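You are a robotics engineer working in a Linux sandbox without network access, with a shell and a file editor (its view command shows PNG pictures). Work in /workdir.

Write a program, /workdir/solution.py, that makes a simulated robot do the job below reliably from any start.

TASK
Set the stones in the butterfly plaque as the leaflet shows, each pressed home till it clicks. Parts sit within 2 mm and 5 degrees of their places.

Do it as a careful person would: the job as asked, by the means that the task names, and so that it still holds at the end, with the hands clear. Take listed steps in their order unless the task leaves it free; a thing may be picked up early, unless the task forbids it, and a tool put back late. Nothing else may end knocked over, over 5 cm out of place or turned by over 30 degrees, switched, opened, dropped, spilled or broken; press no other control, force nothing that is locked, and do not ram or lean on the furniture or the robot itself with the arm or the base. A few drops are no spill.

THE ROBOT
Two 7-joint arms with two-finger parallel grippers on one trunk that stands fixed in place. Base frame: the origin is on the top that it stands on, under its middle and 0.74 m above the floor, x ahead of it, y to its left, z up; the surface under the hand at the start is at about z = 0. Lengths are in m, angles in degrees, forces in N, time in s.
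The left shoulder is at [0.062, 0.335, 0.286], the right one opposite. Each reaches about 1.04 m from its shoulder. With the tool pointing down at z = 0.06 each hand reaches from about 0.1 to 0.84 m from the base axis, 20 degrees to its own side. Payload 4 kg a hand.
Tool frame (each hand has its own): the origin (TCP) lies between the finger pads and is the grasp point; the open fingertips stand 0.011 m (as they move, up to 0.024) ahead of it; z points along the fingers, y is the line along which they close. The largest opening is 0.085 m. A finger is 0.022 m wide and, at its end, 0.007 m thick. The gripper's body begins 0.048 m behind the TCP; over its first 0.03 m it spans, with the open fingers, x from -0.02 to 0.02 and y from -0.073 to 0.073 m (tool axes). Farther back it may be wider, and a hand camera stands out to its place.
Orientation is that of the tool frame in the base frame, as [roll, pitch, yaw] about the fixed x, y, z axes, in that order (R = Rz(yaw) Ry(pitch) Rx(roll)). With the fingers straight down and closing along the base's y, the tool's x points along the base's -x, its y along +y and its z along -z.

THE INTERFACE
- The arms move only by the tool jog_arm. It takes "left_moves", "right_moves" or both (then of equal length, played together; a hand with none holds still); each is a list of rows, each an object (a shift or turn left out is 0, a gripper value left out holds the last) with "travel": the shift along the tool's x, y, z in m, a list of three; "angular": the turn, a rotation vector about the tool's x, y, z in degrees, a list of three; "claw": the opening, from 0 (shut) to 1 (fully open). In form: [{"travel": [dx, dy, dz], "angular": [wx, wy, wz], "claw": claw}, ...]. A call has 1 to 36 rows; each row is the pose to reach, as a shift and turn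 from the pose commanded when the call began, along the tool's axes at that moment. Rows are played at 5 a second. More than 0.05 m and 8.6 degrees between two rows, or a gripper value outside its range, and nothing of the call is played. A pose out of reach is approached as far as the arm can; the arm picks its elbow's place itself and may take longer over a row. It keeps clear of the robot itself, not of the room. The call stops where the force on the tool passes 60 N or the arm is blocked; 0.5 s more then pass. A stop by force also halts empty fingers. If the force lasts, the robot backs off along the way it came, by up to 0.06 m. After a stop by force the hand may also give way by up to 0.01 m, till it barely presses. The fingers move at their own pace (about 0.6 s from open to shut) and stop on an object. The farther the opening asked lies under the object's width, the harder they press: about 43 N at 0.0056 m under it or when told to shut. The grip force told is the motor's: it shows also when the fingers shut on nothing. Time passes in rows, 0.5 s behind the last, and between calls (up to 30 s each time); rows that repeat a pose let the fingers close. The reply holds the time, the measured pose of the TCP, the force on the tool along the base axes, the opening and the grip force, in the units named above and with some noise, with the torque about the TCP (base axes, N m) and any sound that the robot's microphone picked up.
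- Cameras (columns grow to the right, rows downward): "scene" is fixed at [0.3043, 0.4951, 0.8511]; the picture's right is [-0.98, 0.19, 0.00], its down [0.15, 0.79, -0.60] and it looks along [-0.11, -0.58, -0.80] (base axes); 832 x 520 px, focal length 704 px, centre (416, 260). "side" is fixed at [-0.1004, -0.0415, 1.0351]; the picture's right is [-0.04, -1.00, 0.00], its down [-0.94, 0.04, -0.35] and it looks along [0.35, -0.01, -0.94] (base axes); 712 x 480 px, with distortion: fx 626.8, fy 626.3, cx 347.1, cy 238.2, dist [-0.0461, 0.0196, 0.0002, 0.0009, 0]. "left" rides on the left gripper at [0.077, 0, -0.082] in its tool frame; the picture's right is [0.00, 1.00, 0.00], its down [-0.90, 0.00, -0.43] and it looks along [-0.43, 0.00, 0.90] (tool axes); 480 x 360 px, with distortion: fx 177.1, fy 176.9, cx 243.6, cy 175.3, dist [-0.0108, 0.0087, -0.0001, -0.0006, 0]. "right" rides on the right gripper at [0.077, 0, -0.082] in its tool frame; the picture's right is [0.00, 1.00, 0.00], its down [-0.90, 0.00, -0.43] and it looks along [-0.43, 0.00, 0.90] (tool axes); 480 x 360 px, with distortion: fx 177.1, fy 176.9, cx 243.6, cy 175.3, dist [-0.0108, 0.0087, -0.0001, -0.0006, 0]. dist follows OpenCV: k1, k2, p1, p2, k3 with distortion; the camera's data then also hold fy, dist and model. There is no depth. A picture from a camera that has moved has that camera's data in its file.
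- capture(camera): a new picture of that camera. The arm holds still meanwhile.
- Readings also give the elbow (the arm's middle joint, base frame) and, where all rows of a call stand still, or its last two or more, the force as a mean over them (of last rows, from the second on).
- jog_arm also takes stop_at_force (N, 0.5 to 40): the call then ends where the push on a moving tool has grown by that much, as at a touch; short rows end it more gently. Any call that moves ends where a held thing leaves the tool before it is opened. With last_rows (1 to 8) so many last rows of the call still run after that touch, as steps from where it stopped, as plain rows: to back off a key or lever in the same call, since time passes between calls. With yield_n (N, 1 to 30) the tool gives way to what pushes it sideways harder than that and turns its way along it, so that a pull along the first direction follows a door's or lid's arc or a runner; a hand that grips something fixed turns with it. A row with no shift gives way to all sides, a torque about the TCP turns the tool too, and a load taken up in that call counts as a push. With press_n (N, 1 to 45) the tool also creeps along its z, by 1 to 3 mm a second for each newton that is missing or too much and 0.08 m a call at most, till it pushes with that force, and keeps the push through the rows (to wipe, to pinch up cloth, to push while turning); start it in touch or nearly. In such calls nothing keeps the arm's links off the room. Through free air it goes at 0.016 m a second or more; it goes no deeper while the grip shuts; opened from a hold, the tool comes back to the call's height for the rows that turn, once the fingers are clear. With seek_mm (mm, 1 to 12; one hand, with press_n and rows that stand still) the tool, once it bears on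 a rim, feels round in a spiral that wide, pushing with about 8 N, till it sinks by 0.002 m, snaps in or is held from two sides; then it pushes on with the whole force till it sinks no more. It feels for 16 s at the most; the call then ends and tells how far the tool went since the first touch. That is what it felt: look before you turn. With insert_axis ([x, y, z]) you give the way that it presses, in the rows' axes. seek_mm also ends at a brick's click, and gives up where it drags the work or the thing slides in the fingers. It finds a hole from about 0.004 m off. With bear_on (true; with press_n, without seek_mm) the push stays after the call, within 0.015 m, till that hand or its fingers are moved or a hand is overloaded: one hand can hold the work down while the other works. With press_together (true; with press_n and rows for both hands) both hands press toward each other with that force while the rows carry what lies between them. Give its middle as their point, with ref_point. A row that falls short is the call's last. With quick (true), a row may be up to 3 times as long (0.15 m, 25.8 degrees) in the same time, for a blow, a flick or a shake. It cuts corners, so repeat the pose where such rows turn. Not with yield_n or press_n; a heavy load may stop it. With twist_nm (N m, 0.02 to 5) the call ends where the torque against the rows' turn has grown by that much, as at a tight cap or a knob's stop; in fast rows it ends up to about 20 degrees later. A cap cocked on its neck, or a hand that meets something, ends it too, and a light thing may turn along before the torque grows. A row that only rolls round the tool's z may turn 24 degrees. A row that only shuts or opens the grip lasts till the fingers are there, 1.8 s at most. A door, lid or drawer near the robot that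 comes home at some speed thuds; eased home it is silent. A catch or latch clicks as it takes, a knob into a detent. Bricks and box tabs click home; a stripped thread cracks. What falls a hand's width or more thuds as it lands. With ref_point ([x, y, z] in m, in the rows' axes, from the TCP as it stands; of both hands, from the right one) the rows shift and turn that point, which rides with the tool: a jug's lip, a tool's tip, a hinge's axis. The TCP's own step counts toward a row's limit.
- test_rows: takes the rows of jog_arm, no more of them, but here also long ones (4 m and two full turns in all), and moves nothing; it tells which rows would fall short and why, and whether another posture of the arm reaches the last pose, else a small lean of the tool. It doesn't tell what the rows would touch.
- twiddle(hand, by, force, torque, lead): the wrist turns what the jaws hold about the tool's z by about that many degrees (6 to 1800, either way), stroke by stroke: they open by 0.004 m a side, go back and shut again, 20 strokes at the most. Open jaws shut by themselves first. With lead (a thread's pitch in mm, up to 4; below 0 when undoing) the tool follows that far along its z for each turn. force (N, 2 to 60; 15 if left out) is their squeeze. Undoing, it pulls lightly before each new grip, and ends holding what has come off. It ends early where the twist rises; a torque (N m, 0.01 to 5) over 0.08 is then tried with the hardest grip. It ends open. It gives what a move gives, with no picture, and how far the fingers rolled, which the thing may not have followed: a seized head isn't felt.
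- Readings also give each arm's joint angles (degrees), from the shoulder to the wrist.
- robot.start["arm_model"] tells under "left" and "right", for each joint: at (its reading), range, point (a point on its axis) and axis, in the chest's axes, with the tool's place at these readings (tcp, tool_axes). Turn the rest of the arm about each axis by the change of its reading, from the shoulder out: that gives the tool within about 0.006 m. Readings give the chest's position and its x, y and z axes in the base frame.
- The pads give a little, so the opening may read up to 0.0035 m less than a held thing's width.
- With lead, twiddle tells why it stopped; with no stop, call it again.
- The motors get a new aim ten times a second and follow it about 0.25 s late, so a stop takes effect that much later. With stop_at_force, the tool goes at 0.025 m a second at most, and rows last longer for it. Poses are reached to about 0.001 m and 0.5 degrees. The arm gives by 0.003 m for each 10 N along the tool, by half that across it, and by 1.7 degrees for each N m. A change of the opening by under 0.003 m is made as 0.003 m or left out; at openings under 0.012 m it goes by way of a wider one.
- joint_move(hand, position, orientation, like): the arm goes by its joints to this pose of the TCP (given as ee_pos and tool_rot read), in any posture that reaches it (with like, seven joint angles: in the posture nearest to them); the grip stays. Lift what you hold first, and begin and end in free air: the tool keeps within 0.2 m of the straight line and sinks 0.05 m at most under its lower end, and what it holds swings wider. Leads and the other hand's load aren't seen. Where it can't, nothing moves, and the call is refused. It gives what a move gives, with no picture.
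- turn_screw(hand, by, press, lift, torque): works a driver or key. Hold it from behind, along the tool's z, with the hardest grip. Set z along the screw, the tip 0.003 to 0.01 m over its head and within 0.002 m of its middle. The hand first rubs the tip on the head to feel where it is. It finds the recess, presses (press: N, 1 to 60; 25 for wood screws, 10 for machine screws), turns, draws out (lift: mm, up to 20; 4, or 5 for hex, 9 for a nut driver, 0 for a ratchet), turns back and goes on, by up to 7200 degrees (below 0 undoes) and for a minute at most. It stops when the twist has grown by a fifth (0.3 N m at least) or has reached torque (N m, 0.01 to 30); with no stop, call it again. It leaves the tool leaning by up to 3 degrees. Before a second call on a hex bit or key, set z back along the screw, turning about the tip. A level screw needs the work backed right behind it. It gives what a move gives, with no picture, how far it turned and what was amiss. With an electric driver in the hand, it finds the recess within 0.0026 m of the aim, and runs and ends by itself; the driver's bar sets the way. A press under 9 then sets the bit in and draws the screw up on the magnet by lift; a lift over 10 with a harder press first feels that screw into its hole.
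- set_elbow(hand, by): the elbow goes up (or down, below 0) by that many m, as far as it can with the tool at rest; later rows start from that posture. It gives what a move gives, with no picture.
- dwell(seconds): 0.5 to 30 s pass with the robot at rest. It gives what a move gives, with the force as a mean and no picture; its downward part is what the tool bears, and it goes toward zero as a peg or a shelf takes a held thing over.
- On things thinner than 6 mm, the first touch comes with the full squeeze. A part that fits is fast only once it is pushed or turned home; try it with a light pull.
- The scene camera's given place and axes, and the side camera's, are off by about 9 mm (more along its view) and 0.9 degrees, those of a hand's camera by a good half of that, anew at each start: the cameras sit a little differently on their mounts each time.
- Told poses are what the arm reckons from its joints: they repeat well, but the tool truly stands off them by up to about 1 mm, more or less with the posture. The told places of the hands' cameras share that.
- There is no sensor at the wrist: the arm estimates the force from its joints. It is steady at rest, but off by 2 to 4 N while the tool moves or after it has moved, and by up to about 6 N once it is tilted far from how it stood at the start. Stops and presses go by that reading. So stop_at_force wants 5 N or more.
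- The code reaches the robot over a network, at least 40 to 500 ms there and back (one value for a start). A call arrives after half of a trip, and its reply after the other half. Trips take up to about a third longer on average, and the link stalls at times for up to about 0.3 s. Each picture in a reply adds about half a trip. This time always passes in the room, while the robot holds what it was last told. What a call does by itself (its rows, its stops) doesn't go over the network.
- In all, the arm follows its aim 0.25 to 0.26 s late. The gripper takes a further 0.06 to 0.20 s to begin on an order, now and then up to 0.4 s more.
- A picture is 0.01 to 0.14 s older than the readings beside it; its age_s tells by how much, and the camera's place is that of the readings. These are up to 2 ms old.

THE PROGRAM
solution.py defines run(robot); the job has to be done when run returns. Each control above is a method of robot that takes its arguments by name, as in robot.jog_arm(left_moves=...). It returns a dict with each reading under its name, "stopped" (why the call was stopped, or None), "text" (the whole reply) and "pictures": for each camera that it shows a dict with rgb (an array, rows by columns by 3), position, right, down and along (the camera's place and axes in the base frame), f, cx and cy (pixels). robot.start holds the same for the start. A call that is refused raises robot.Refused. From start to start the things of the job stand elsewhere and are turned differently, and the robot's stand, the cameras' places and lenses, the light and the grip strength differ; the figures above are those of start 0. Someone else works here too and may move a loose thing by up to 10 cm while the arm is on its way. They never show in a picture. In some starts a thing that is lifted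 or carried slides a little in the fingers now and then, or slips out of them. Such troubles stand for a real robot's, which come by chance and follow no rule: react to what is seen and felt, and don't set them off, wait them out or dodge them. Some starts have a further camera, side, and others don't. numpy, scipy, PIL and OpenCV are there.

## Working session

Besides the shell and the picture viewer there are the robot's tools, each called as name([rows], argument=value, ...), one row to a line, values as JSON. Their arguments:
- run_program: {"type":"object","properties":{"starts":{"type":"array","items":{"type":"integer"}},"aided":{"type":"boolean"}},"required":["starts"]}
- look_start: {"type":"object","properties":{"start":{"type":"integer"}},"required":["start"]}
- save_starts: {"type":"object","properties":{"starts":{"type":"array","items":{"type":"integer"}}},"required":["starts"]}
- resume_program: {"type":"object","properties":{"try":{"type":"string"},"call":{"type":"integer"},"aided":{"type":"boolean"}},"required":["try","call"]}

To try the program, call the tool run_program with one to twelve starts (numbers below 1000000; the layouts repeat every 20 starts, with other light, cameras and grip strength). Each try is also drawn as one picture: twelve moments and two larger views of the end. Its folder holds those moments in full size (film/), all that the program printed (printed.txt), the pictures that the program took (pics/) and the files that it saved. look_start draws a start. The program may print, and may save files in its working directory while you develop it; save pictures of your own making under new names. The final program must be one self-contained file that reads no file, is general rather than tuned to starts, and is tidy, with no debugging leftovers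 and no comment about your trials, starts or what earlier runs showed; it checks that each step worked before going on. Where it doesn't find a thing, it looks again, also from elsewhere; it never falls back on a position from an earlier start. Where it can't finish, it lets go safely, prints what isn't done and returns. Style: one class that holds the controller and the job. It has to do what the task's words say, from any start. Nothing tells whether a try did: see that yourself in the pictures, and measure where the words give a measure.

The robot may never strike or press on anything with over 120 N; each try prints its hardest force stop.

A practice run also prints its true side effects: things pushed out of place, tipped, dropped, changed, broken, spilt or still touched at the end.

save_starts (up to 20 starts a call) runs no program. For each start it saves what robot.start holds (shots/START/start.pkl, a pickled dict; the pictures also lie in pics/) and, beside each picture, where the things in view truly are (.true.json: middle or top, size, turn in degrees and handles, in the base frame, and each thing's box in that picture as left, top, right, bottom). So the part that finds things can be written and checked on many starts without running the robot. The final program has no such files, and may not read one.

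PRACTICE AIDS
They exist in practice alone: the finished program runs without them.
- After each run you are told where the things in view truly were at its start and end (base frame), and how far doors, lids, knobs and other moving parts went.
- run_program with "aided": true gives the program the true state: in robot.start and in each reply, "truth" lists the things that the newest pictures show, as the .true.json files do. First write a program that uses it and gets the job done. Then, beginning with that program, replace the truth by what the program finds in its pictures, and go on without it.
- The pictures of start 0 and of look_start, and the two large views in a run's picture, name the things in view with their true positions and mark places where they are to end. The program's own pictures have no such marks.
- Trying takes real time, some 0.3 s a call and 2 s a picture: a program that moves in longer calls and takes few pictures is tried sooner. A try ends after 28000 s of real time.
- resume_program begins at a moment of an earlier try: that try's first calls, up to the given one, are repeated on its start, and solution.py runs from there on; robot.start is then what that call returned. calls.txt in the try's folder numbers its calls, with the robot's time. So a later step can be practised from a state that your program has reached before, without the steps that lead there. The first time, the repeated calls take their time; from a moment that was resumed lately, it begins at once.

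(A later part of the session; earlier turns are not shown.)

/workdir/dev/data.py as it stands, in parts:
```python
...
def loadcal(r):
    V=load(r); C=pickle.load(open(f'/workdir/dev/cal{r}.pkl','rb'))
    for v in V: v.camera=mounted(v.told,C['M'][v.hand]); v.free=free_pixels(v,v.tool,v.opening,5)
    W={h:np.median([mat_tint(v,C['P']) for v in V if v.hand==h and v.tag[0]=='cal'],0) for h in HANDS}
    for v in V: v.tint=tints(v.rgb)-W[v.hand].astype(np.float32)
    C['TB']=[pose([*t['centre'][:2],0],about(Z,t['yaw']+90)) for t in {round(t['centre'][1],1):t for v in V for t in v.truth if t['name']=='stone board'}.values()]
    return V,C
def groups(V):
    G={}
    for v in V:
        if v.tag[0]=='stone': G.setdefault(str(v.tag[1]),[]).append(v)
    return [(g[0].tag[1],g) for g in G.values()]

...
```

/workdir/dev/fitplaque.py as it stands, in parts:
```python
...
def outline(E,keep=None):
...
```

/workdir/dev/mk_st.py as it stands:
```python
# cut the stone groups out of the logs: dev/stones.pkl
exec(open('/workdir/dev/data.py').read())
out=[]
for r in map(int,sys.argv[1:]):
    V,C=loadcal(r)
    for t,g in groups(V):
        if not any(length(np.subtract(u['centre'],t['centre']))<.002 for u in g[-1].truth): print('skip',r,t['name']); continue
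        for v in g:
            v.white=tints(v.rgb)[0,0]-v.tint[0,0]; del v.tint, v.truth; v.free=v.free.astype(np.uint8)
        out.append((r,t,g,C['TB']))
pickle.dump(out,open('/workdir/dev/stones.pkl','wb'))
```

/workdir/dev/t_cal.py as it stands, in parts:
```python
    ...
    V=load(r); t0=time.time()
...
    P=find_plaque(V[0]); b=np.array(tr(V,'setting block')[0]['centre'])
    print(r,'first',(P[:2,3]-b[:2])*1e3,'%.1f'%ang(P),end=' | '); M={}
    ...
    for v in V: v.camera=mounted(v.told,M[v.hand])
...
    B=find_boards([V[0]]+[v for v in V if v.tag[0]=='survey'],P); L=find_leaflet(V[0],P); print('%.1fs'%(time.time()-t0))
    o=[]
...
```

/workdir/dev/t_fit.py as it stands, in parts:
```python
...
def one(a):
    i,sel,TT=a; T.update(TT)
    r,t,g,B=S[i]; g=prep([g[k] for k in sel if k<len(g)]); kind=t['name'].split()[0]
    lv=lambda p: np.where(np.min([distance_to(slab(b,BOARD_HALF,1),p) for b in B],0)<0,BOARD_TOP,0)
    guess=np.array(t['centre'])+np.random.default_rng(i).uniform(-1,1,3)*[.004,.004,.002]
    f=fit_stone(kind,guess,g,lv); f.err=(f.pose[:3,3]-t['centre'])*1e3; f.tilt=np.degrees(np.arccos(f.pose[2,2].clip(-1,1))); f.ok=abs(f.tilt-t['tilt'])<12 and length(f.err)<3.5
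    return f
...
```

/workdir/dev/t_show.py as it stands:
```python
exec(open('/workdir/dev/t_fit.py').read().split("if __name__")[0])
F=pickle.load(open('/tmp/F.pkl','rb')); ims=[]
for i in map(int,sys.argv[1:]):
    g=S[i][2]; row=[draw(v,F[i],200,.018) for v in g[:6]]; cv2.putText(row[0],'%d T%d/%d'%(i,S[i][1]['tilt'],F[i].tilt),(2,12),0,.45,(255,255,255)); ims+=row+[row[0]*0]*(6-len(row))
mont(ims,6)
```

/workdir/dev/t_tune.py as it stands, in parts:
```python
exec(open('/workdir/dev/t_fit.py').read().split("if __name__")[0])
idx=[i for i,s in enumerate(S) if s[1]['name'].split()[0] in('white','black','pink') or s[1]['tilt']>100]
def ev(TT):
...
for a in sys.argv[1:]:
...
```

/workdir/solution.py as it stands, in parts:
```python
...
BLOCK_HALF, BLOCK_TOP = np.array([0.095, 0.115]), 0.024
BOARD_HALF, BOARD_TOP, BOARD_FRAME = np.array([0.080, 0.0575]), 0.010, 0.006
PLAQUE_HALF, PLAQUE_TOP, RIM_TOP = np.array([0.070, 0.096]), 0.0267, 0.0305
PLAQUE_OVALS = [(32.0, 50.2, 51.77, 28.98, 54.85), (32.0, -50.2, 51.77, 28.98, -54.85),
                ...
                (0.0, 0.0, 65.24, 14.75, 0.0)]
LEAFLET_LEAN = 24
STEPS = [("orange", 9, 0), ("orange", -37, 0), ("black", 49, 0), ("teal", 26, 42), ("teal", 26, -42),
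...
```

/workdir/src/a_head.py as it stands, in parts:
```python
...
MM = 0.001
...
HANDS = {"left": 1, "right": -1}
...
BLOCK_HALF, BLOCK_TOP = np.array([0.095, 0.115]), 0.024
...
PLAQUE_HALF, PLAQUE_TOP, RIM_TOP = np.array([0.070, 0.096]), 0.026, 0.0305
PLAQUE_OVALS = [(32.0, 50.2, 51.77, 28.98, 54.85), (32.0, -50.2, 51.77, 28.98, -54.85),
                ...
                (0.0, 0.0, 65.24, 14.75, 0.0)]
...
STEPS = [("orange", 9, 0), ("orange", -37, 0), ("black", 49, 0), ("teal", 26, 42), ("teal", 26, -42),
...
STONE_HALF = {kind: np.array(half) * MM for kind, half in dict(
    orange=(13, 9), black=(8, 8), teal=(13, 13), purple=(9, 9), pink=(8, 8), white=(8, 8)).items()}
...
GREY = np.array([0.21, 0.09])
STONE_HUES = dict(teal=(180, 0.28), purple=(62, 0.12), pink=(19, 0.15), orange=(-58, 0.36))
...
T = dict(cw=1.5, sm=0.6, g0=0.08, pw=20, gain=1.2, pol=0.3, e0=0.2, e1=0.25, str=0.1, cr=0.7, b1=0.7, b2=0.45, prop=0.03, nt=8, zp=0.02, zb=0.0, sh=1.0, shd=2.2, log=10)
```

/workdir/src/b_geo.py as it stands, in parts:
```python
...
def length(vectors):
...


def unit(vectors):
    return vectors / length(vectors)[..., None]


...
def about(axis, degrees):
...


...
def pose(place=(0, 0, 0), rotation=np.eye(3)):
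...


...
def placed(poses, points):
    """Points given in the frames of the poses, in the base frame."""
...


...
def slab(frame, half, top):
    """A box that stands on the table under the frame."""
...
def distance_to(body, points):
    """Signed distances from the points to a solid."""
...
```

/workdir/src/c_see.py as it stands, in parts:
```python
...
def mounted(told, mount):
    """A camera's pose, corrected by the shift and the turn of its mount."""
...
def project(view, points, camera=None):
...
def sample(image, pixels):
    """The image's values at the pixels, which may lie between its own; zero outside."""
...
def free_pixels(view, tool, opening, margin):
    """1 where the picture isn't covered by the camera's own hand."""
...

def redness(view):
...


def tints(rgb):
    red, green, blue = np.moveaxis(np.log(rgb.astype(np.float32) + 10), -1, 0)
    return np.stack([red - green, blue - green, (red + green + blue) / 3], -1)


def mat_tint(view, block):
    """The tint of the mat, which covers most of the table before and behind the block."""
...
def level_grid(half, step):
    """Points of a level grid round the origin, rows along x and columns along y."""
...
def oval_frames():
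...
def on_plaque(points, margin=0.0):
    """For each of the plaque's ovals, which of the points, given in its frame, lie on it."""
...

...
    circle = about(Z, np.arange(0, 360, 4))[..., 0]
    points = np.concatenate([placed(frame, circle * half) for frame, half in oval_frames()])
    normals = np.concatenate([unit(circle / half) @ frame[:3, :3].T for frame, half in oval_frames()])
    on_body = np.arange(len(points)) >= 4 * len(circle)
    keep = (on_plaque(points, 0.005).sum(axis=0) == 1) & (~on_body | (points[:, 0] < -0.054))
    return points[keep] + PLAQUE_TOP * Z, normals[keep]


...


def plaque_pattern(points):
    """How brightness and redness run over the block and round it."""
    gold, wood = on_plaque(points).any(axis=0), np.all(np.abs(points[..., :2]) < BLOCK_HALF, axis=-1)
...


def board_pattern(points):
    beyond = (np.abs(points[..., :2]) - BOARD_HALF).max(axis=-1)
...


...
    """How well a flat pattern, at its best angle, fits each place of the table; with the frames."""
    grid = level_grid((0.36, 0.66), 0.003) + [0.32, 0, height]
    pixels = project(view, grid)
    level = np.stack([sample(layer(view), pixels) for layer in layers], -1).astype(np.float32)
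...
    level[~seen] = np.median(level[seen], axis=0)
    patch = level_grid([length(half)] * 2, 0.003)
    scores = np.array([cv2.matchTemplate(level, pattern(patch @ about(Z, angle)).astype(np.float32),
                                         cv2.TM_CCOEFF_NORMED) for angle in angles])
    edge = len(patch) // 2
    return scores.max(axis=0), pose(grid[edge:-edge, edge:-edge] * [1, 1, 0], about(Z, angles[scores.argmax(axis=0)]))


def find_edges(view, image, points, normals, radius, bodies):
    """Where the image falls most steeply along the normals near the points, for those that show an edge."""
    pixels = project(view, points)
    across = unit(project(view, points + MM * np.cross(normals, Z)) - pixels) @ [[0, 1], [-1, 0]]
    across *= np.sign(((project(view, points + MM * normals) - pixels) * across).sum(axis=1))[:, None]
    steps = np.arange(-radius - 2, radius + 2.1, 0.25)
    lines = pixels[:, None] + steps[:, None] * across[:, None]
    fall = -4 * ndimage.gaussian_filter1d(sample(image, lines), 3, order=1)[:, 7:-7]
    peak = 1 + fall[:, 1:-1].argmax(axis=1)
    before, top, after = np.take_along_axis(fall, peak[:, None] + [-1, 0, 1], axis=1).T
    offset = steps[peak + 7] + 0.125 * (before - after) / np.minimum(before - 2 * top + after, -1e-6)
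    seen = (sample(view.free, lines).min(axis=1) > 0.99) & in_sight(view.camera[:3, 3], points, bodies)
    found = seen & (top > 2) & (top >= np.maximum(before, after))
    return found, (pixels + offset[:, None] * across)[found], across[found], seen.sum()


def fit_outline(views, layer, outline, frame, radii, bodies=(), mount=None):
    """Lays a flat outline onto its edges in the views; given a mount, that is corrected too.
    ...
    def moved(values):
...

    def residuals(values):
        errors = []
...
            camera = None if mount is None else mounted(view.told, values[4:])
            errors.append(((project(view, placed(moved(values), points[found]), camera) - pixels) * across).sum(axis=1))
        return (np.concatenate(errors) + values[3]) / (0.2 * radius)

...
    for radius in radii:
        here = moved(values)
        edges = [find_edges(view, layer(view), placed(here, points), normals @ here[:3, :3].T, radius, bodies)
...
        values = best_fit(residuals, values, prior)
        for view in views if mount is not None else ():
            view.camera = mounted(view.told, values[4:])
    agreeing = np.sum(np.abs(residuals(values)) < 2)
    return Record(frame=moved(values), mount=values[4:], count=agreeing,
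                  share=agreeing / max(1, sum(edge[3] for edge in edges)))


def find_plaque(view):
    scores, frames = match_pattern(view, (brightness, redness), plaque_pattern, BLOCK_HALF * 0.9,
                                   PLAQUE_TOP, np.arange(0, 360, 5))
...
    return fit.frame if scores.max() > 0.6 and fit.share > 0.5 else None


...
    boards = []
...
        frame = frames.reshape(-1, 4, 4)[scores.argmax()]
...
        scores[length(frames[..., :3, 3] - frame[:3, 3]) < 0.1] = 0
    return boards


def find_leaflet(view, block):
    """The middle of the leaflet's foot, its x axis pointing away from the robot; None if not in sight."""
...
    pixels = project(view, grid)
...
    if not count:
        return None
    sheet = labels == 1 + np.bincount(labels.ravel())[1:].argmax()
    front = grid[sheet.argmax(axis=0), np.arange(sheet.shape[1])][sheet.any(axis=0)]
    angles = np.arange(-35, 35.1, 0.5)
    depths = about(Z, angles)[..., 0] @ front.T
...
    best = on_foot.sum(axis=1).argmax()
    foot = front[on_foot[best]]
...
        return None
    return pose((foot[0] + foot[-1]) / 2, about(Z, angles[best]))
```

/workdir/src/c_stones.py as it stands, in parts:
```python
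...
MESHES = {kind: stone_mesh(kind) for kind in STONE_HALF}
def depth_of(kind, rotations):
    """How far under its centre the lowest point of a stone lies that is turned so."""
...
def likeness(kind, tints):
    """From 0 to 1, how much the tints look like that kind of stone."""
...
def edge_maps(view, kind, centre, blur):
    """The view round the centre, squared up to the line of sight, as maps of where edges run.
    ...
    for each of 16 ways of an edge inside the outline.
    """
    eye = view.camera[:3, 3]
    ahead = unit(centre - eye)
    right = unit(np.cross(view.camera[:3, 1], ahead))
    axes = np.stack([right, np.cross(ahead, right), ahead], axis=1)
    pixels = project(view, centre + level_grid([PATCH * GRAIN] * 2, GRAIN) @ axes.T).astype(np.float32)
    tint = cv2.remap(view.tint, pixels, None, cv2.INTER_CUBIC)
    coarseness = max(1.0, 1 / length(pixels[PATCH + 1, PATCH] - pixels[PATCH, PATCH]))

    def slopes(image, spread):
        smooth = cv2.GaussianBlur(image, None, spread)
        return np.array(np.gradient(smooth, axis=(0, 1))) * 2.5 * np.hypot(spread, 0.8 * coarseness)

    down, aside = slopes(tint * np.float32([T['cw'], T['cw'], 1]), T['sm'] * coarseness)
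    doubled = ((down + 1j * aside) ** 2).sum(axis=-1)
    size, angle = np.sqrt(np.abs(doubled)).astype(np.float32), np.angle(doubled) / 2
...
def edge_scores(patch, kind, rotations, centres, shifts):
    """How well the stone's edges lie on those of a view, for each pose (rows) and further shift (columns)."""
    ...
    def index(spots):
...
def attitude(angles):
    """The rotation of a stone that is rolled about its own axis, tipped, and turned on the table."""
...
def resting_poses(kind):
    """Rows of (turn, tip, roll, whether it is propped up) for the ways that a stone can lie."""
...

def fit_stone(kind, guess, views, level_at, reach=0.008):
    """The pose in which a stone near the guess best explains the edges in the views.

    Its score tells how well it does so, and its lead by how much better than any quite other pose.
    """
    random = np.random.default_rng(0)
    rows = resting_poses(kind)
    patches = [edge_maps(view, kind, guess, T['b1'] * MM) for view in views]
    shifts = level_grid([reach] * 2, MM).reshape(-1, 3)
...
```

View /tmp/m.png

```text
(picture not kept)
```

```bash
cd /workdir
python3 - <<'E'
s=open('src/a_head.py').read()
s=s.replace("np.array([0.070, 0.096]), 0.0267, 0.0305","np.array([0.070, 0.096]), 0.026, 0.0305").replace("BOARD_HALF, BOARD_TOP, BOARD_FRAME = np.array([0.080, 0.0575]), 0.010, 0.006","BOARD_HALF, BOARD_TOP = np.array([0.080, 0.0575]), 0.010")
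s=s.replace("LEAFLET_LEAN = 24","LEAFLET_HALF, LEAFLET_LEAN = 0.21, 19").replace("zb=0.3","zb=0.0")
open('src/a_head.py','w').write(s)
s=open('src/c_see.py').read()
a=s.index('def redness(view):'); b=s.index('def tints(')
s=s[:a]+'''def redness(view):
    """Red against green, up to the shade of wood: 0 on the mat, in light and in shade."""
    return 100 * view.tint[..., 0].clip(-0.05, 0.3)


'''+s[b:]
a=s.index('def plaque_outline():'); b=s.index('def match_pattern(')
s=s[:a]+'''def plaque_outline(eye):
    """Points on the plaque's upper edge, the same for every eye, with the way off the plaque at each."""
    circle = about(Z, np.arange(0, 360, 4))[..., 0]
    points = np.concatenate([placed(frame, circle * half) for frame, half in oval_frames()])
    normals = np.concatenate([unit(circle / half) @ frame[:3, :3].T for frame, half in oval_frames()])
    on_body = np.arange(len(points)) >= 4 * len(circle)
    keep = (on_plaque(points, 0.005).sum(axis=0) == 1) & (~on_body | (points[:, 0] < -0.054))
    return points[keep] + PLAQUE_TOP * Z, normals[keep]


def board_outline(eye):
    """Points where the eye sees a board end against the mat, with the way off the board at each."""
    normals = np.repeat([X, Y, -X, -Y], 25, axis=0)
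    points = (normals + np.tile(np.linspace(-0.92, 0.92, 25), 4)[:, None] * np.cross(Z, normals)) * [*BOARD_HALF, 0]
    points[((eye - points) * normals).sum(axis=1) < 0, 2] = BOARD_TOP
    return points, normals


def plaque_pattern(points):
    """How brightness and redness run over the block and round it."""
    gold, wood = on_plaque(points).any(axis=0), np.all(np.abs(points[..., :2]) < BLOCK_HALF, axis=-1)
    return np.stack([100.0 * gold, np.select([gold, wood], [18, 30], 0)], -1)


def board_pattern(points):
    beyond = (np.abs(points[..., :2]) - BOARD_HALF).max(axis=-1)
    return np.select([beyond < -0.005, beyond < 0], [20, 28], 0)[..., None]


'''+s[b:]
s=s.replace('''def match_pattern(view, layers, pattern, half, height, angles):''','''def match_pattern(view, layers, pattern, half, height, angles, blank=None):''')
s=s.replace('''    seen = sample(view.free, pixels) > 0.9
    level[~seen] = np.median(level[seen], axis=0)
''','''    seen = (sample(view.free, pixels) > 0.9) & (blank is None or distance_to(blank, grid) > 0.008)
    level[~seen] = np.median(level[seen], axis=0)
''')
s=s.replace('''    points, normals = outline
    values''','''    values''')
s=s.replace('''        for view, (found, pixels, across, _) in zip(views, edges):
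            camera = None if mount is None else mounted(view.told, values[4:])
''','''        for view, (points, _), (found, pixels, across, _) in zip(views, outlines, edges):
            camera = None if mount is None else mounted(view.told, values[4:])
''').replace('''    for radius in radii:
        here = moved(values)
''','''    outlines = [outline((np.linalg.inv(frame) @ view.camera)[:3, 3]) for view in views]
    for radius in radii:
        here = moved(values)
''').replace('''radius, bodies)
                 for view in views]''','''radius, bodies)
                 for view, (points, normals) in zip(views, outlines)]''')
s=s.replace("(top > 2.5)","(top > 2)")
a=s.index('def find_plaque(')
s=s[:a]+'''def find_plaque(view):
    scores, frames = match_pattern(view, (brightness, redness), plaque_pattern, BLOCK_HALF * 0.9,
                                   PLAQUE_TOP, np.arange(0, 360, 5))
    fit = fit_outline([view], brightness, plaque_outline, frames.reshape(-1, 4, 4)[scores.argmax()], (4, 3, 2))
    return fit.frame if scores.max() > 0.6 and fit.share > 0.5 else None


def find_boards(views, block):
    """The boards that the first view shows, measured in all the views."""
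    body = slab(block, BLOCK_HALF, BLOCK_TOP)
    scores, frames = match_pattern(views[0], (redness,), board_pattern, BOARD_HALF, BOARD_TOP,
                                   np.arange(0, 180, 5), body)
    boards = []
    while scores.max() > 0.6:
        frame = frames.reshape(-1, 4, 4)[scores.argmax()]
        fit = fit_outline(views, redness, board_outline, frame, (5, 3, 2), [body])
        boards += [fit.frame] * int(fit.share > 0.5 and fit.count > 30)
        scores[length(frames[..., :3, 3] - frame[:3, 3]) < 0.1] = 0
    return boards


def find_leaflet(view, block):
    """The middle of the leaflet's foot, its x axis pointing away from the robot; None if not in sight."""
    grid = level_grid((0.07, 0.45), 0.002) + block[:3, 3] + 0.17 * X
    pixels = project(view, grid)
    tint = sample(view.tint, pixels)
    paper = (length(tint[..., :2] - GREY) < 0.14) & (tint[..., 2] > -0.5) & (sample(view.free, pixels) > 0.9)
    labels, count = ndimage.label(ndimage.binary_opening(ndimage.binary_fill_holes(paper), iterations=2))
    if not count:
        return None
    sheet = labels == 1 + np.bincount(labels.ravel())[1:].argmax()
    front = grid[sheet.argmax(axis=0), np.arange(sheet.shape[1])][sheet.any(axis=0)]
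    angles = np.arange(-35, 35.1, 0.5)
    depths = about(Z, angles)[..., 0] @ front.T
    on_foot = np.abs(depths - np.percentile(depths, 25, axis=1, keepdims=True)) < 0.003
    best = on_foot.sum(axis=1).argmax()
    foot = front[on_foot[best]]
    if len(foot) < 80 or abs(length(foot[-1] - foot[0]) / 2 - LEAFLET_HALF) > 0.03:
        return None
    return pose((foot[0] + foot[-1]) / 2, about(Z, angles[best]))
'''
open('src/c_see.py','w').write(s)
s=open('dev/t_cal.py').read()
s=s.replace("    P=find_plaque(V[0]);","    V[0].tint=tints(V[0].rgb); V[0].tint-=np.median(V[0].tint[60:200,60:420].reshape(-1,3),0)\n    P=find_plaque(V[0]);").replace('plaque_outline()','plaque_outline')
s=s.replace("    B=find_boards(V[0],P); L","""    W={h:np.median([mat_tint(v,P) for v in V if v.hand==h and v.tag[0]=='cal'],0) for h in HANDS}
    for v in V[:20]: v.tint=tints(v.rgb)-W[v.hand].astype(np.float32); v.free=free_pixels(v,v.tool,v.opening,5)
    B=find_boards([V[0]]+[v for v in V if v.tag[0]=='survey'],P); L""")
s=s.replace("    B=[fit_outline([v for v in V if v.tag[0]=='survey'],redness,board_outline(),F,(4,3,2)).frame for F in B]\n","")
s=s.replace("(m*1e3).round(1),","")
open('dev/t_cal.py','w').write(s)
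E
export OMP_NUM_THREADS=1 OPENBLAS_NUM_THREADS=1; (python3 dev/t_cal.py 20 21 22 23 24 > /tmp/o1 2>&1 & python3 dev/t_cal.py 25 26 27 28 29 > /tmp/o2 2>&1; wait); cat /tmp/o1 /tmp/o2
```

```text
<string>:64: RuntimeWarning: invalid value encountered in divide
20 first [2.13 5.61] -0.4 | l 6 [ 0.25 -1.07] 0.02 0.96 | r 6 [ 0.62 -0.17] 0.05 0.94 | 1.9s
    boards [-0.  -0.5  0. ] [-0.6  0.7  0.2] leaflet (array([-94.58,   0.43]), np.float64(-0.5))
21 first [ 3.74 -0.14] -0.3 | l 6 [2.06 0.21] 0.12 0.96 | r 6 [0.45 0.75] -0.08 0.98 | 1.7s
    boards [-0.4  0.4 -0. ] [-0.   1.1 -0. ] leaflet (array([-92.77,   4.52]), np.float64(1.0))
22 first [3.75 9.02] 0.5 | l 6 [0.95 0.02] -0.07 0.96 | r 6 [2.83 0.06] 0.05 0.92 | 1.8s
    boards [ 0.9  0.9 -0.4] [ 1.  -1.   0.1] leaflet (array([-95.49,  -1.28]), np.float64(-0.5))
23 first [ 0.32 -6.78] -0.6 | l 6 [1.85 0.74] -0.15 0.96 | r 6 [ 0.95 -1.42] 0.01 0.99 | 1.8s
    boards [ 0.3 -1.7  0. ] [-0.  -1.7  0. ] leaflet (array([-93.47,   3.6 ]), np.float64(-0.5))
24 first [ 3.75 -2.58] 0.6 | l 6 [ 0.05 -1.2 ] 0.06 0.95 | r 6 [1.41 0.36] 0.06 0.99 | 1.7s
    boards [-0.  -0.   0.2] [ 0.2  0.2 -0. ] leaflet None
<string>:64: RuntimeWarning: invalid value encountered in divide
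25 first [5.42 4.13] 0.1 | l 6 [0.66 0.48] 0.01 0.97 | r 6 [ 1.35 -0.58] 0.07 0.99 | 1.8s
    boards [ 0.9 -1.1  0.2] [0.6 0.2 0.1] leaflet (array([-94.8 ,   0.46]), np.float64(-0.0))
26 first [ 5.84 -4.17] 0.1 | l 6 [1.   0.71] 0.15 0.95 | r 6 [ 1.65 -0.51] 0.00 0.99 | 1.7s
    boards [ 0.1 -0.2 -0.1] [ 0.2 -1.1 -0.3] leaflet (array([-93.57,  31.52]), np.float64(0.5))
27 first [ 3.34 -2.24] 0.2 | l 6 [1.72 0.05] 0.15 0.99 | r 6 [ 0.09 -0.07] -0.25 0.99 | 1.8s
    boards [-0.7 -0.3 -0.2] [-1.   0.1 -0.1] leaflet (array([-94.55,  -0.6 ]), np.float64(-0.0))
28 first [5.2  3.13] 0.6 | l 6 [ 0.67 -0.94] 0.04 0.94 | r 6 [1.54 0.44] 0.03 0.98 | 1.8s
    boards [ 0.5  0.3 -0.1] [0.9 0.2 0.2] leaflet (array([-95.85,  -3.25]), np.float64(0.5))
29 first [-1.45  3.61] 0.0 | l 6 [-0.59  1.68] 0.06 0.95 | r 6 [ 1.46 -0.6 ] -0.05 0.98 | 1.8s
    boards [-0.2 -0.6 -0.1] [ 0.3 -0.6 -0.4] leaflet (array([-95.98,  -2.92]), np.float64(0.5))
```

```bash
cd /workdir && python3 - <<'E'
s=open('src/b_geo.py').read()
s=s.replace("    return vectors / length(vectors)[..., None]","    return vectors / (length(vectors)[..., None] + 1e-12)")
open('src/b_geo.py','w').write(s)
s=open('src/c_stones.py').read()
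a=s.index('def fit_stone(')
s=s[:a]+'''def level_under(points, floors):
    """The height of what a stone would lie on at the points."""
    return np.max([(distance_to(floor, points * [1, 1, 0]) < 0) * floor.half[2] for floor in floors], axis=0)


def unlikeliness(kind, poses, propped, level, floors):
    """What speaks against the poses: sticking in something, or leaning or lying on nothing."""
    corners = placed(poses, MESHES[kind].corners)
    gap, carried = np.ones(len(poses)), level == 0
    for floor in floors:
        if floor.half[2] > level + 0.003:
            gap = np.minimum(gap, distance_to(floor, corners).min(axis=1).clip(level - floor.half[2] + 0.004))
        carried |= (floor.half[2] == level) & (distance_to(floor, poses[:, :3, 3] * [1, 1, 0]) < 0.003)
    return T['prop'] * propped + 0.15 * ((gap < -0.003) | ~carried | (propped > 0) & (gap > 0.0025))


def refine_stone(kind, row, centre, level, patches, freedom):
    """Moves a stone's pose to where it scores best, by trial steps that get smaller."""
    random = np.random.default_rng(0)
    near = np.array(list(product((-1, 0, 1), repeat=3))) * MM
    for spread in (1, 0.7, 0.5, 0.35):
        trial = row + spread * random.normal(size=(24, 4)) * freedom * [1, 0.8 * row[3], 1.3 * row[3], 0]
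        trial[0] = row
        trial[:, 1] = trial[:, 1].clip(25 * row[3])
        rotations = attitude(trial)
        scores = np.mean([edge_scores(patch, kind, rotations, np.tile(centre, (24, 1)), spread * near)
                          for patch in patches], axis=0)
        afloat = centre[2] + spread * near[:, 2] - (level + depth_of(kind, rotations))[:, None]
        scores -= T['zp'] * (afloat / MM - T['zb']) ** 2
        best, shift = np.unravel_index(scores.argmax(), scores.shape)
        row, centre = trial[best], centre + spread * near[shift]
    return Record(kind=kind, pose=pose(centre, attitude(row)), row=row, level=level, score=scores.max())


def fit_stone(kind, guess, views, floors):
    """The pose in which a stone near the guess best explains the edges in the views.

    Its score tells how well it does so, and its lead by how much better than any quite other pose.
    """
    rows = resting_poses(kind)
    patches = [edge_maps(view, kind, guess, T['b1'] * MM) for view in views]
    shifts = level_grid([0.008] * 2, MM).reshape(-1, 3)
    rotations, found = attitude(rows), []
    for level in {0} | {floor.half[2] for floor in floors if distance_to(floor, guess * [1, 1, 0]) < 0.012}:
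        centres = guess * [1, 1, 0] + np.outer(level + depth_of(kind, rotations), Z)
        scores = np.mean([edge_scores(patch, kind, rotations, centres, shifts) for patch in patches], axis=0)
        centres += shifts[scores.argmax(axis=1)]
        scores = scores.max(axis=1) - unlikeliness(kind, pose(centres, rotations), rows[:, 3], level, floors)
        found += zip(scores, rows, rotations[:, :, 2], centres, [level] * len(rows))
    found.sort(key=lambda entry: -entry[0])
    middle = found[0][3]
    patches = [edge_maps(view, kind, middle, T['b2'] * MM) for view in views]
    tried, fits = [], []
    for _, row, axis, centre, level in found:
        if len(tried) == T['nt'] or length(centre - middle) > 0.008 or any(
                (row[3], level) == sort and axis @ other > 0.85 for sort, other in tried):
            continue
        tried.append(((row[3], level), axis))
        fits.append(refine_stone(kind, row, centre, level, patches, 9))
        fits[-1].score -= unlikeliness(kind, fits[-1].pose[None], row[3], level, floors)[0]
    best = max(fits, key=lambda fit: fit.score)
    best.lead = best.score - max([fit.score for fit in fits if fit.pose[:3, 2] @ best.pose[:3, 2] < 0.91] + [0])
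    return best


def stone_signs(view, points):
    """How much it looks as if a stone of each kind lay at each point; and how bright it is against the ground."""
    ahead = unit(points - view.camera[:3, 3])
    right = unit(np.cross(view.camera[:3, 1], ahead))
    middle = project(view, points)
    steps = np.stack([project(view, points + MM * way) - middle for way in (right, np.cross(ahead, right))], 1)
    circle = about(Z, np.arange(0, 360, 30))[:, :2, 0]
    pixels = (middle[:, None] + np.vstack([4 * circle[::2], 14 * circle, 19 * circle]) @ steps).astype(np.float32)
    tint = np.concatenate([cv2.remap(view.tint, part, None, cv2.INTER_LINEAR, borderMode=cv2.BORDER_REPLICATE)
                           for part in np.array_split(pixels, 1 + len(pixels) // 30000)])
    inside, near, far = tint[:, :6], tint[:, 6:18], tint[:, 18:]
    signs = {kind: likeness(kind, inside).mean(axis=1) - np.sort(likeness(kind, far), axis=1)[:, -2]
             for kind in STONE_HUES}
    contrast = np.sort(length((near - inside.mean(axis=1, keepdims=True)) * [2, 2, 1]), axis=1)[:, 1:6].mean(axis=1)
    ground = np.median(near[..., 2] - 0.3 * likeness("white", near), axis=1)
    signs["grey"] = (likeness("white", inside).mean(axis=1) * np.tanh(contrast / 0.3)
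                     - likeness("orange", far).mean(axis=1) * 2)
    seen = sample(view.free, pixels[:, 6:18:3]).min(axis=1) > 0.5
    return np.array(list(signs.values())) * seen, np.where(seen, np.median(inside[..., 2], axis=1) - ground, np.nan)


def spot_stones(views, points, agreeing=3):
    """Stones as several views roughly show them at the points, the plainest first."""
    signs, shades = map(np.array, zip(*[stone_signs(view, points) for view in views]))
    signs = np.sort(signs, axis=0)[-agreeing:].mean(axis=0)
    kinds = [*STONE_HUES, "grey"]
    signs[-1] -= signs[:-1].max(axis=0).clip(0)
    stones = []
    while signs.max() > 0.2:
        kind, spot = np.unravel_index(signs.argmax(), signs.shape)
        near = length((points - points[spot])[:, :2])
        weights = (signs[kind] - 0.6 * signs[kind, spot]).clip(0) * (near < 0.011)
        shade = np.nanmedian(shades[:, spot])
        name = kinds[kind] if kinds[kind] != "grey" else "white" if shade > 0.1 else "black"
        centre = np.r_[weights @ points[:, :2] / weights.sum(), points[spot, 2]]
        stones.append(Record(kind=name, pose=pose(centre), sign=signs.max(), shade=shade))
        signs[:, length((points - centre)[:, :2]) < STONE_HALF[name].max() + 0.007] = 0
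    return stones
'''
open('src/c_stones.py','w').write(s)
s=open('dev/t_fit.py').read()
s=s.replace("    lv=lambda p: np.where(np.min([distance_to(slab(b,BOARD_HALF,1),p) for b in B],0)<0,BOARD_TOP,0)\n","    lv=[slab(b,BOARD_HALF,BOARD_TOP) for b in B]\n")
open('dev/t_fit.py','w').write(s)
E
sed -i "s/out.append((r,t,g,C\['TB'\]))/out.append((r,t,g,C['B']))/" dev/mk_st.py
cat > dev/t_spot.py <<'E'
exec(open('/workdir/dev/data.py').read())
import time
for r in map(int,sys.argv[1:]):
    V,C=loadcal(r); U=[v for v in V if v.tag[0] in('over','survey')]; t0=time.time()
    floors=[slab(b,BOARD_HALF,BOARD_TOP) for b in C['B']]+[slab(C['P'],BLOCK_HALF,BLOCK_TOP)]
    pts=level_grid((.22,.42),.003).reshape(-1,3)+C['P'][:3,3]; pts[:,2]=level_under(pts,floors)+.009
    pts=pts[pts[:,2]<.03]
    if C['L'] is not None: pts=pts[distance_to(slab(C['L']@pose([1,0,0]),[1,.21],1),pts)>.005]
    St=spot_stones(U,pts); Tr=[t for t,g in groups(V)]; o=[]; got=set()
    for s in St:
        t=min(Tr,key=lambda t:length(s.pose[:2,3]-t['centre'][:2])); d=length(s.pose[:2,3]-t['centre'][:2])
        if d<.012: got.add(str(t)); o.append('%s%s%.2f%s/%.0f'%('' if t['name'].startswith(s.kind) else 'WRONG',s.kind[:2],s.sign,'(%.1f)'%s.shade if s.kind in('black','white') else '',d*1e3))
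        else: o.append('[%s%.2f %d,%d]'%(s.kind[:2],s.sign,*((s.pose[:2,3]-C['P'][:2,3])*1e3)))
    print(r,'%.1fs'%(time.time()-t0),*o[:18],'MISSED',[t['name'] for t in Tr if str(t) not in got])
E
export OMP_NUM_THREADS=1 OPENBLAS_NUM_THREADS=1; python3 dev/t_spot.py 20 21 22 23 24 25 26 27 28 29;  python3 dev/mk_st.py 20 21 22 23 24 25 26 27 28 29; python3 dev/t_fit.py 0123
```

```text
20 1.2s te1.00/1 pu1.00/2 or1.00/1 te0.99/2 pi0.99/1 or0.97/3 pi0.93/3 bl0.88(-0.7)/1 wh0.86(0.5)/1 wh0.79(0.5)/1 [wh0.74 -126,-249] [wh0.71 -72,-246] pu0.69/2 [wh0.68 40,244] [wh0.68 -126,-271] [wh0.65 -74,-204] [wh0.60 19,252] [wh0.58 -136,-228] MISSED []
21 1.1s te1.00/1 te1.00/3 pu1.00/1 pi0.96/3 or0.95/5 pu0.88/2 pi0.80/5 bl0.79(0.1)/0 wh0.75(0.8)/0 or0.61/6 [wh0.58 50,163] wh0.57(0.3)/12 [wh0.55 158,-227] [wh0.53 -81,-169] [wh0.51 -79,249] [wh0.50 56,186] [bl0.50 164,126] [wh0.49 158,-201] MISSED []
22 1.0s te1.00/1 te1.00/1 pu1.00/2 pu1.00/1 or1.00/1 wh0.80(0.6)/1 bl0.78(-0.5)/2 or0.75/3 pi0.71/3 wh0.65(0.6)/1 pi0.65/3 [wh0.59 -41,246] [wh0.52 -83,224] [wh0.51 59,-241] [wh0.51 -84,246] [wh0.50 62,-212] [wh0.49 -56,148] [wh0.49 57,239] MISSED []
23 1.1s pu1.00/2 pi1.00/0 or1.00/3 or1.00/3 te0.98/2 pu0.93/3 wh0.93(0.8)/1 pi0.92/3 bl0.91(-0.3)/5 te0.85/1 wh0.66(0.6)/1 [wh0.58 -127,311] [wh0.57 -134,272] [wh0.57 -218,-21] [wh0.56 -75,155] [wh0.56 7,-201] [wh0.55 -136,330] [wh0.53 -217,-40] MISSED []
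24 1.2s te1.00/3 te1.00/2 pu1.00/2 pu1.00/2 pi0.98/1 or0.96/2 wh0.89(0.7)/3 bl0.72(-0.4)/2 [wh0.69 162,157] pi0.67/2 wh0.64(0.7)/3 [wh0.61 162,72] [wh0.61 163,13] [wh0.61 196,161] [wh0.59 162,52] [wh0.58 215,162] [wh0.57 2,246] [wh0.57 163,32] MISSED []
25 1.1s te1.00/1 pu1.00/1 pu1.00/1 or1.00/3 pi1.00/1 pi0.98/1 wh0.96(0.7)/1 wh0.91(0.6)/1 or0.84/5 bl0.83(-0.5)/3 te0.78/2 [wh0.66 48,216] [bl0.64 -69,-251] [bl0.62 -20,-216] [wh0.61 -69,248] [wh0.58 -50,-251] [wh0.53 -7,157] [wh0.53 -82,-237] MISSED []
26 1.0s te1.00/1 pu1.00/1 pu1.00/4 wh0.98(0.7)/2 pi0.98/1 or0.90/3 bl0.89(-0.5)/2 te0.67/2 pi0.67/2 wh0.66(0.8)/1 [wh0.57 164,-174] [wh0.57 -37,-241] or0.55/5 [wh0.55 161,-155] [wh0.54 15,-234] [wh0.48 53,247] [wh0.47 -57,-244] [wh0.46 -80,248] MISSED []
27 1.1s te1.00/1 te1.00/1 pu1.00/2 pi1.00/2 pi1.00/1 pu0.99/2 or0.97/3 bl0.81(-0.5)/0 wh0.72(0.7)/1 or0.71/3 wh0.69(0.7)/2 [wh0.64 1,-207] [wh0.62 -49,252] [wh0.61 -85,246] [wh0.52 -67,250] [wh0.51 41,172] [wh0.50 145,109] [wh0.50 60,198] MISSED []
28 1.0s te1.00/3 te1.00/0 pu1.00/2 or1.00/4 pi0.98/1 pu0.97/3 wh0.97(0.9)/1 pi0.96/1 or0.89/3 bl0.89(-0.4)/4 wh0.83(0.6)/3 [wh0.57 5,155] [bl0.57 -127,288] WRONGwh0.56(0.2)/12 [wh0.55 -9,-255] [wh0.54 -134,322] [wh0.50 -86,-233] [wh0.48 -96,172] MISSED []
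29 1.0s te1.00/5 te1.00/1 pu1.00/2 pu1.00/2 pi0.98/1 or0.95/2 or0.95/2 wh0.90(0.6)/1 pi0.88/1 wh0.83(0.6)/2 bl0.63(-0.2)/4 [wh0.56 -81,246] [wh0.55 40,-253] [wh0.51 8,250] [wh0.51 -10,-157] [wh0.50 54,250] [wh0.48 -88,-241] [bl0.46 157,102] MISSED []
skip 25 pink round stone
5 20 black true 180 got 0 [-0.9  0.5  1.2] score 0.23 lead 0.06 BAD
11 21 teal true 34 got 34 [-0.5  1.3  0.9] score 0.30 lead 0.00 OK
22 22 orange true 180 got 180 [ 1.6  1.6 -0.2] score 0.34 lead 0.04 OK
27 22 black true 180 got 180 [ 1.6  0.5 -0.7] score 0.15 lead 0.01 OK
48 24 black true 180 got 180 [ 0.4  0.1 -0.4] score 0.21 lead 0.02 OK
83 27 orange true 35 got 32 [-0.8  0.7  1.6] score 0.36 lead 0.01 OK
bad 1 lead pct [-0.06  0.04  0.1   0.15  0.23] score min/med [0.13 0.44] err rms [0.79 0.82 0.49]
41.16529822349548
```

```bash
cd /workdir && cat > dev/t_spot2.py <<'E'
exec(open('/workdir/dev/data.py').read())
src=open('/workdir/src/c_stones.py').read(); src=src[src.index('def stone_signs'):]
D=[]
for r in range(20,30):
    V,C=loadcal(r); U=[v for v in V if v.tag[0] in('over','survey')]
    floors=[slab(b,BOARD_HALF,BOARD_TOP) for b in C['B']]+[slab(C['P'],BLOCK_HALF,BLOCK_TOP)]
    pts=level_grid((.17,.36),.003).reshape(-1,3)+C['P'][:3,3]; pts[:,2]=level_under(pts,floors)+.009; pts=pts[(pts[:,2]<.03)&(pts[:,0]<C['P'][0,3]+.135)]
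    for a in (.335,-.335): pts=pts[length(pts[:,:2]-[.062,a])>.055]
    D.append((U,pts,[t for t,g in groups(V) if t['name'].split()[0] in('white','black')],floors))
def ev(name,*reps,fit=False):
    s=src
    for a,b in reps: assert a in s,a; s=s.replace(a,b)
    exec(s,globals()); o=[]
    for U,pts,Tr,floors in D:
        St=[s for s in spot_stones(U,pts) if s.kind in('white','black')]
        if fit:
            St=St[:8]
            for s in St: f=fit_stone('white',s.pose[:3,3],U,floors); s.sign+=fit*f.score
        d=np.array([[length(s.pose[:2,3]-t['centre'][:2]) for t in Tr] for s in St]); sg=np.array([s.sign for s in St])
        o.append((min((sg*(d[:,j]<.007)).max() for j in range(len(Tr))),(sg*(d.min(1)>.014)).max()))
    print(name,' '.join('%.2f/%.2f'%x for x in o),'| %.2f'%np.mean([a-b for a,b in o]),flush=True)
ev('base')
ev('1:3',('[:, 1:6]','[:, 1:3]'))
ev('0:3',('[:, 1:6]','[:, 0:3]'))
ev('0:2',('[:, 1:6]','[:, 0:2]'))
ev('0:3 r12',('[:, 1:6]','[:, 0:3]'),('14 * circle','12 * circle'))
ev('0:3 r12 i3',('[:, 1:6]','[:, 0:3]'),('14 * circle','12 * circle'),('[4 * circle','[3 * circle'))
ev('0:3 r16',('[:, 1:6]','[:, 0:3]'),('14 * circle','16 * circle'))
ev('0:3 t.2',('[:, 1:6]','[:, 0:3]'),('contrast / 0.3','contrast / 0.2'))
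ev('0:3 top4',('[:, 1:6]','[:, 0:3]'),('agreeing=3','agreeing=4'))
ev('0:3 fit',('[:, 1:6]','[:, 0:3]'),fit=2)
E
export OMP_NUM_THREADS=1 OPENBLAS_NUM_THREADS=1; python3 dev/t_spot2.py
```

```text
base 0.79/0.71 0.45/0.58 0.65/0.59 0.66/0.68 0.64/0.57 0.83/0.66 0.66/0.67 0.69/0.68 0.83/0.68 0.63/0.56 | 0.05
1:3 0.75/0.59 0.41/0.45 0.64/0.48 0.64/0.53 0.63/0.46 0.82/0.60 0.66/0.59 0.65/0.56 0.81/0.63 0.60/0.51 | 0.12
0:3 0.75/0.55 0.47/0.42 0.63/0.44 0.63/0.51 0.63/0.45 0.81/0.56 0.65/0.57 0.64/0.52 0.80/0.61 0.58/0.49 | 0.15
0:2 0.74/0.51 0.44/0.39 0.63/0.41 0.62/0.50 0.62/0.44 0.81/0.52 0.65/0.56 0.62/0.47 0.79/0.61 0.56/0.49 | 0.16
0:3 r12 0.73/0.51 0.49/0.41 0.62/0.41 0.64/0.50 0.63/0.44 0.78/0.55 0.66/0.57 0.63/0.49 0.76/0.61 0.53/0.48 | 0.15
0:3 r12 i3 0.77/0.49 0.47/0.43 0.61/0.47 0.64/0.48 0.63/0.44 0.76/0.59 0.66/0.56 0.00/0.54 0.82/0.66 0.57/0.47 | 0.08
0:3 r16 0.74/0.55 0.45/0.43 0.66/0.46 0.61/0.49 0.62/0.45 0.83/0.59 0.65/0.58 0.63/0.61 0.79/0.61 0.60/0.50 | 0.13
0:3 t.2 0.83/0.71 0.48/0.57 0.66/0.55 0.72/0.64 0.64/0.56 0.87/0.68 0.67/0.68 0.74/0.65 0.90/0.71 0.65/0.60 | 0.08
0:3 top4 0.64/0.49 0.36/0.34 0.60/0.37 0.47/0.46 0.47/0.34 0.78/0.50 0.49/0.51 0.48/0.46 0.60/0.55 0.44/0.37 | 0.09<string>:552: RuntimeWarning: divide by zero encountered in scalar divide
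Traceback (most recent call last):
  File "/workdir/dev/t_spot2.py", line 31, in <module>
    ev('0:3 fit',('[:, 1:6]','[:, 0:3]'),fit=2)
    ~~^^^^^^^^^^^^^^^^^^^^^^^^^^^^^^^^^^^^^^^^^
  File "/workdir/dev/t_spot2.py", line 18, in ev
    for s in St: f=fit_stone('white',s.pose[:3,3],U,floors); s.sign+=fit*f.score
                   ~~~~~~~~~^^^^^^^^^^^^^^^^^^^^^^^^^^^^^^^
  File "<string>", line 667, in fit_stone
  File "<string>", line 558, in edge_maps
  File "<string>", line 555, in slopes
cv2.error: OpenCV(4.12.0) /io/opencv/modules/imgproc/src/smooth.dispatch.cpp:293: error: (-215:Assertion failed) ksize.width > 0 && ksize.width % 2 == 1 && ksize.height > 0 && ksize.height % 2 == 1 in function 'createGaussianKernels'
```

```bash
cd /workdir && sed -i 's/coarseness = max(1.0, 1 \/ length(pixels\[PATCH + 1, PATCH\] - pixels\[PATCH, PATCH\]))/coarseness = 1 \/ float(length(pixels[PATCH + 1, PATCH] - pixels[PATCH, PATCH]).clip(0.15, 1))/; s/\[:, 1:6\]/[:, :3]/' src/c_stones.py && python3 - <<'E'
s=open('dev/t_spot2.py').read(); s=s[:s.index("ev('base')")]+"ev('fit',fit=2)\nev('fit',fit=5)\n"; open('dev/t_spot2.py','w').write(s)
E
export OMP_NUM_THREADS=1 OPENBLAS_NUM_THREADS=1; python3 dev/t_spot2.py; python3 dev/t_show.py 5 11 22 27 48 83 16
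```

```text
fit 0.90/0.45 0.47/0.38 0.87/0.33 0.68/0.49 0.67/0.28 0.95/0.48 0.82/0.53 0.86/0.49 0.88/0.57 0.56/0.42 | 0.32
fit 1.14/0.30 0.46/0.32 1.01/0.20 0.75/0.44 0.68/0.16 1.15/0.36 1.06/0.46 1.08/0.45 0.96/0.51 0.52/0.30 | 0.53
```

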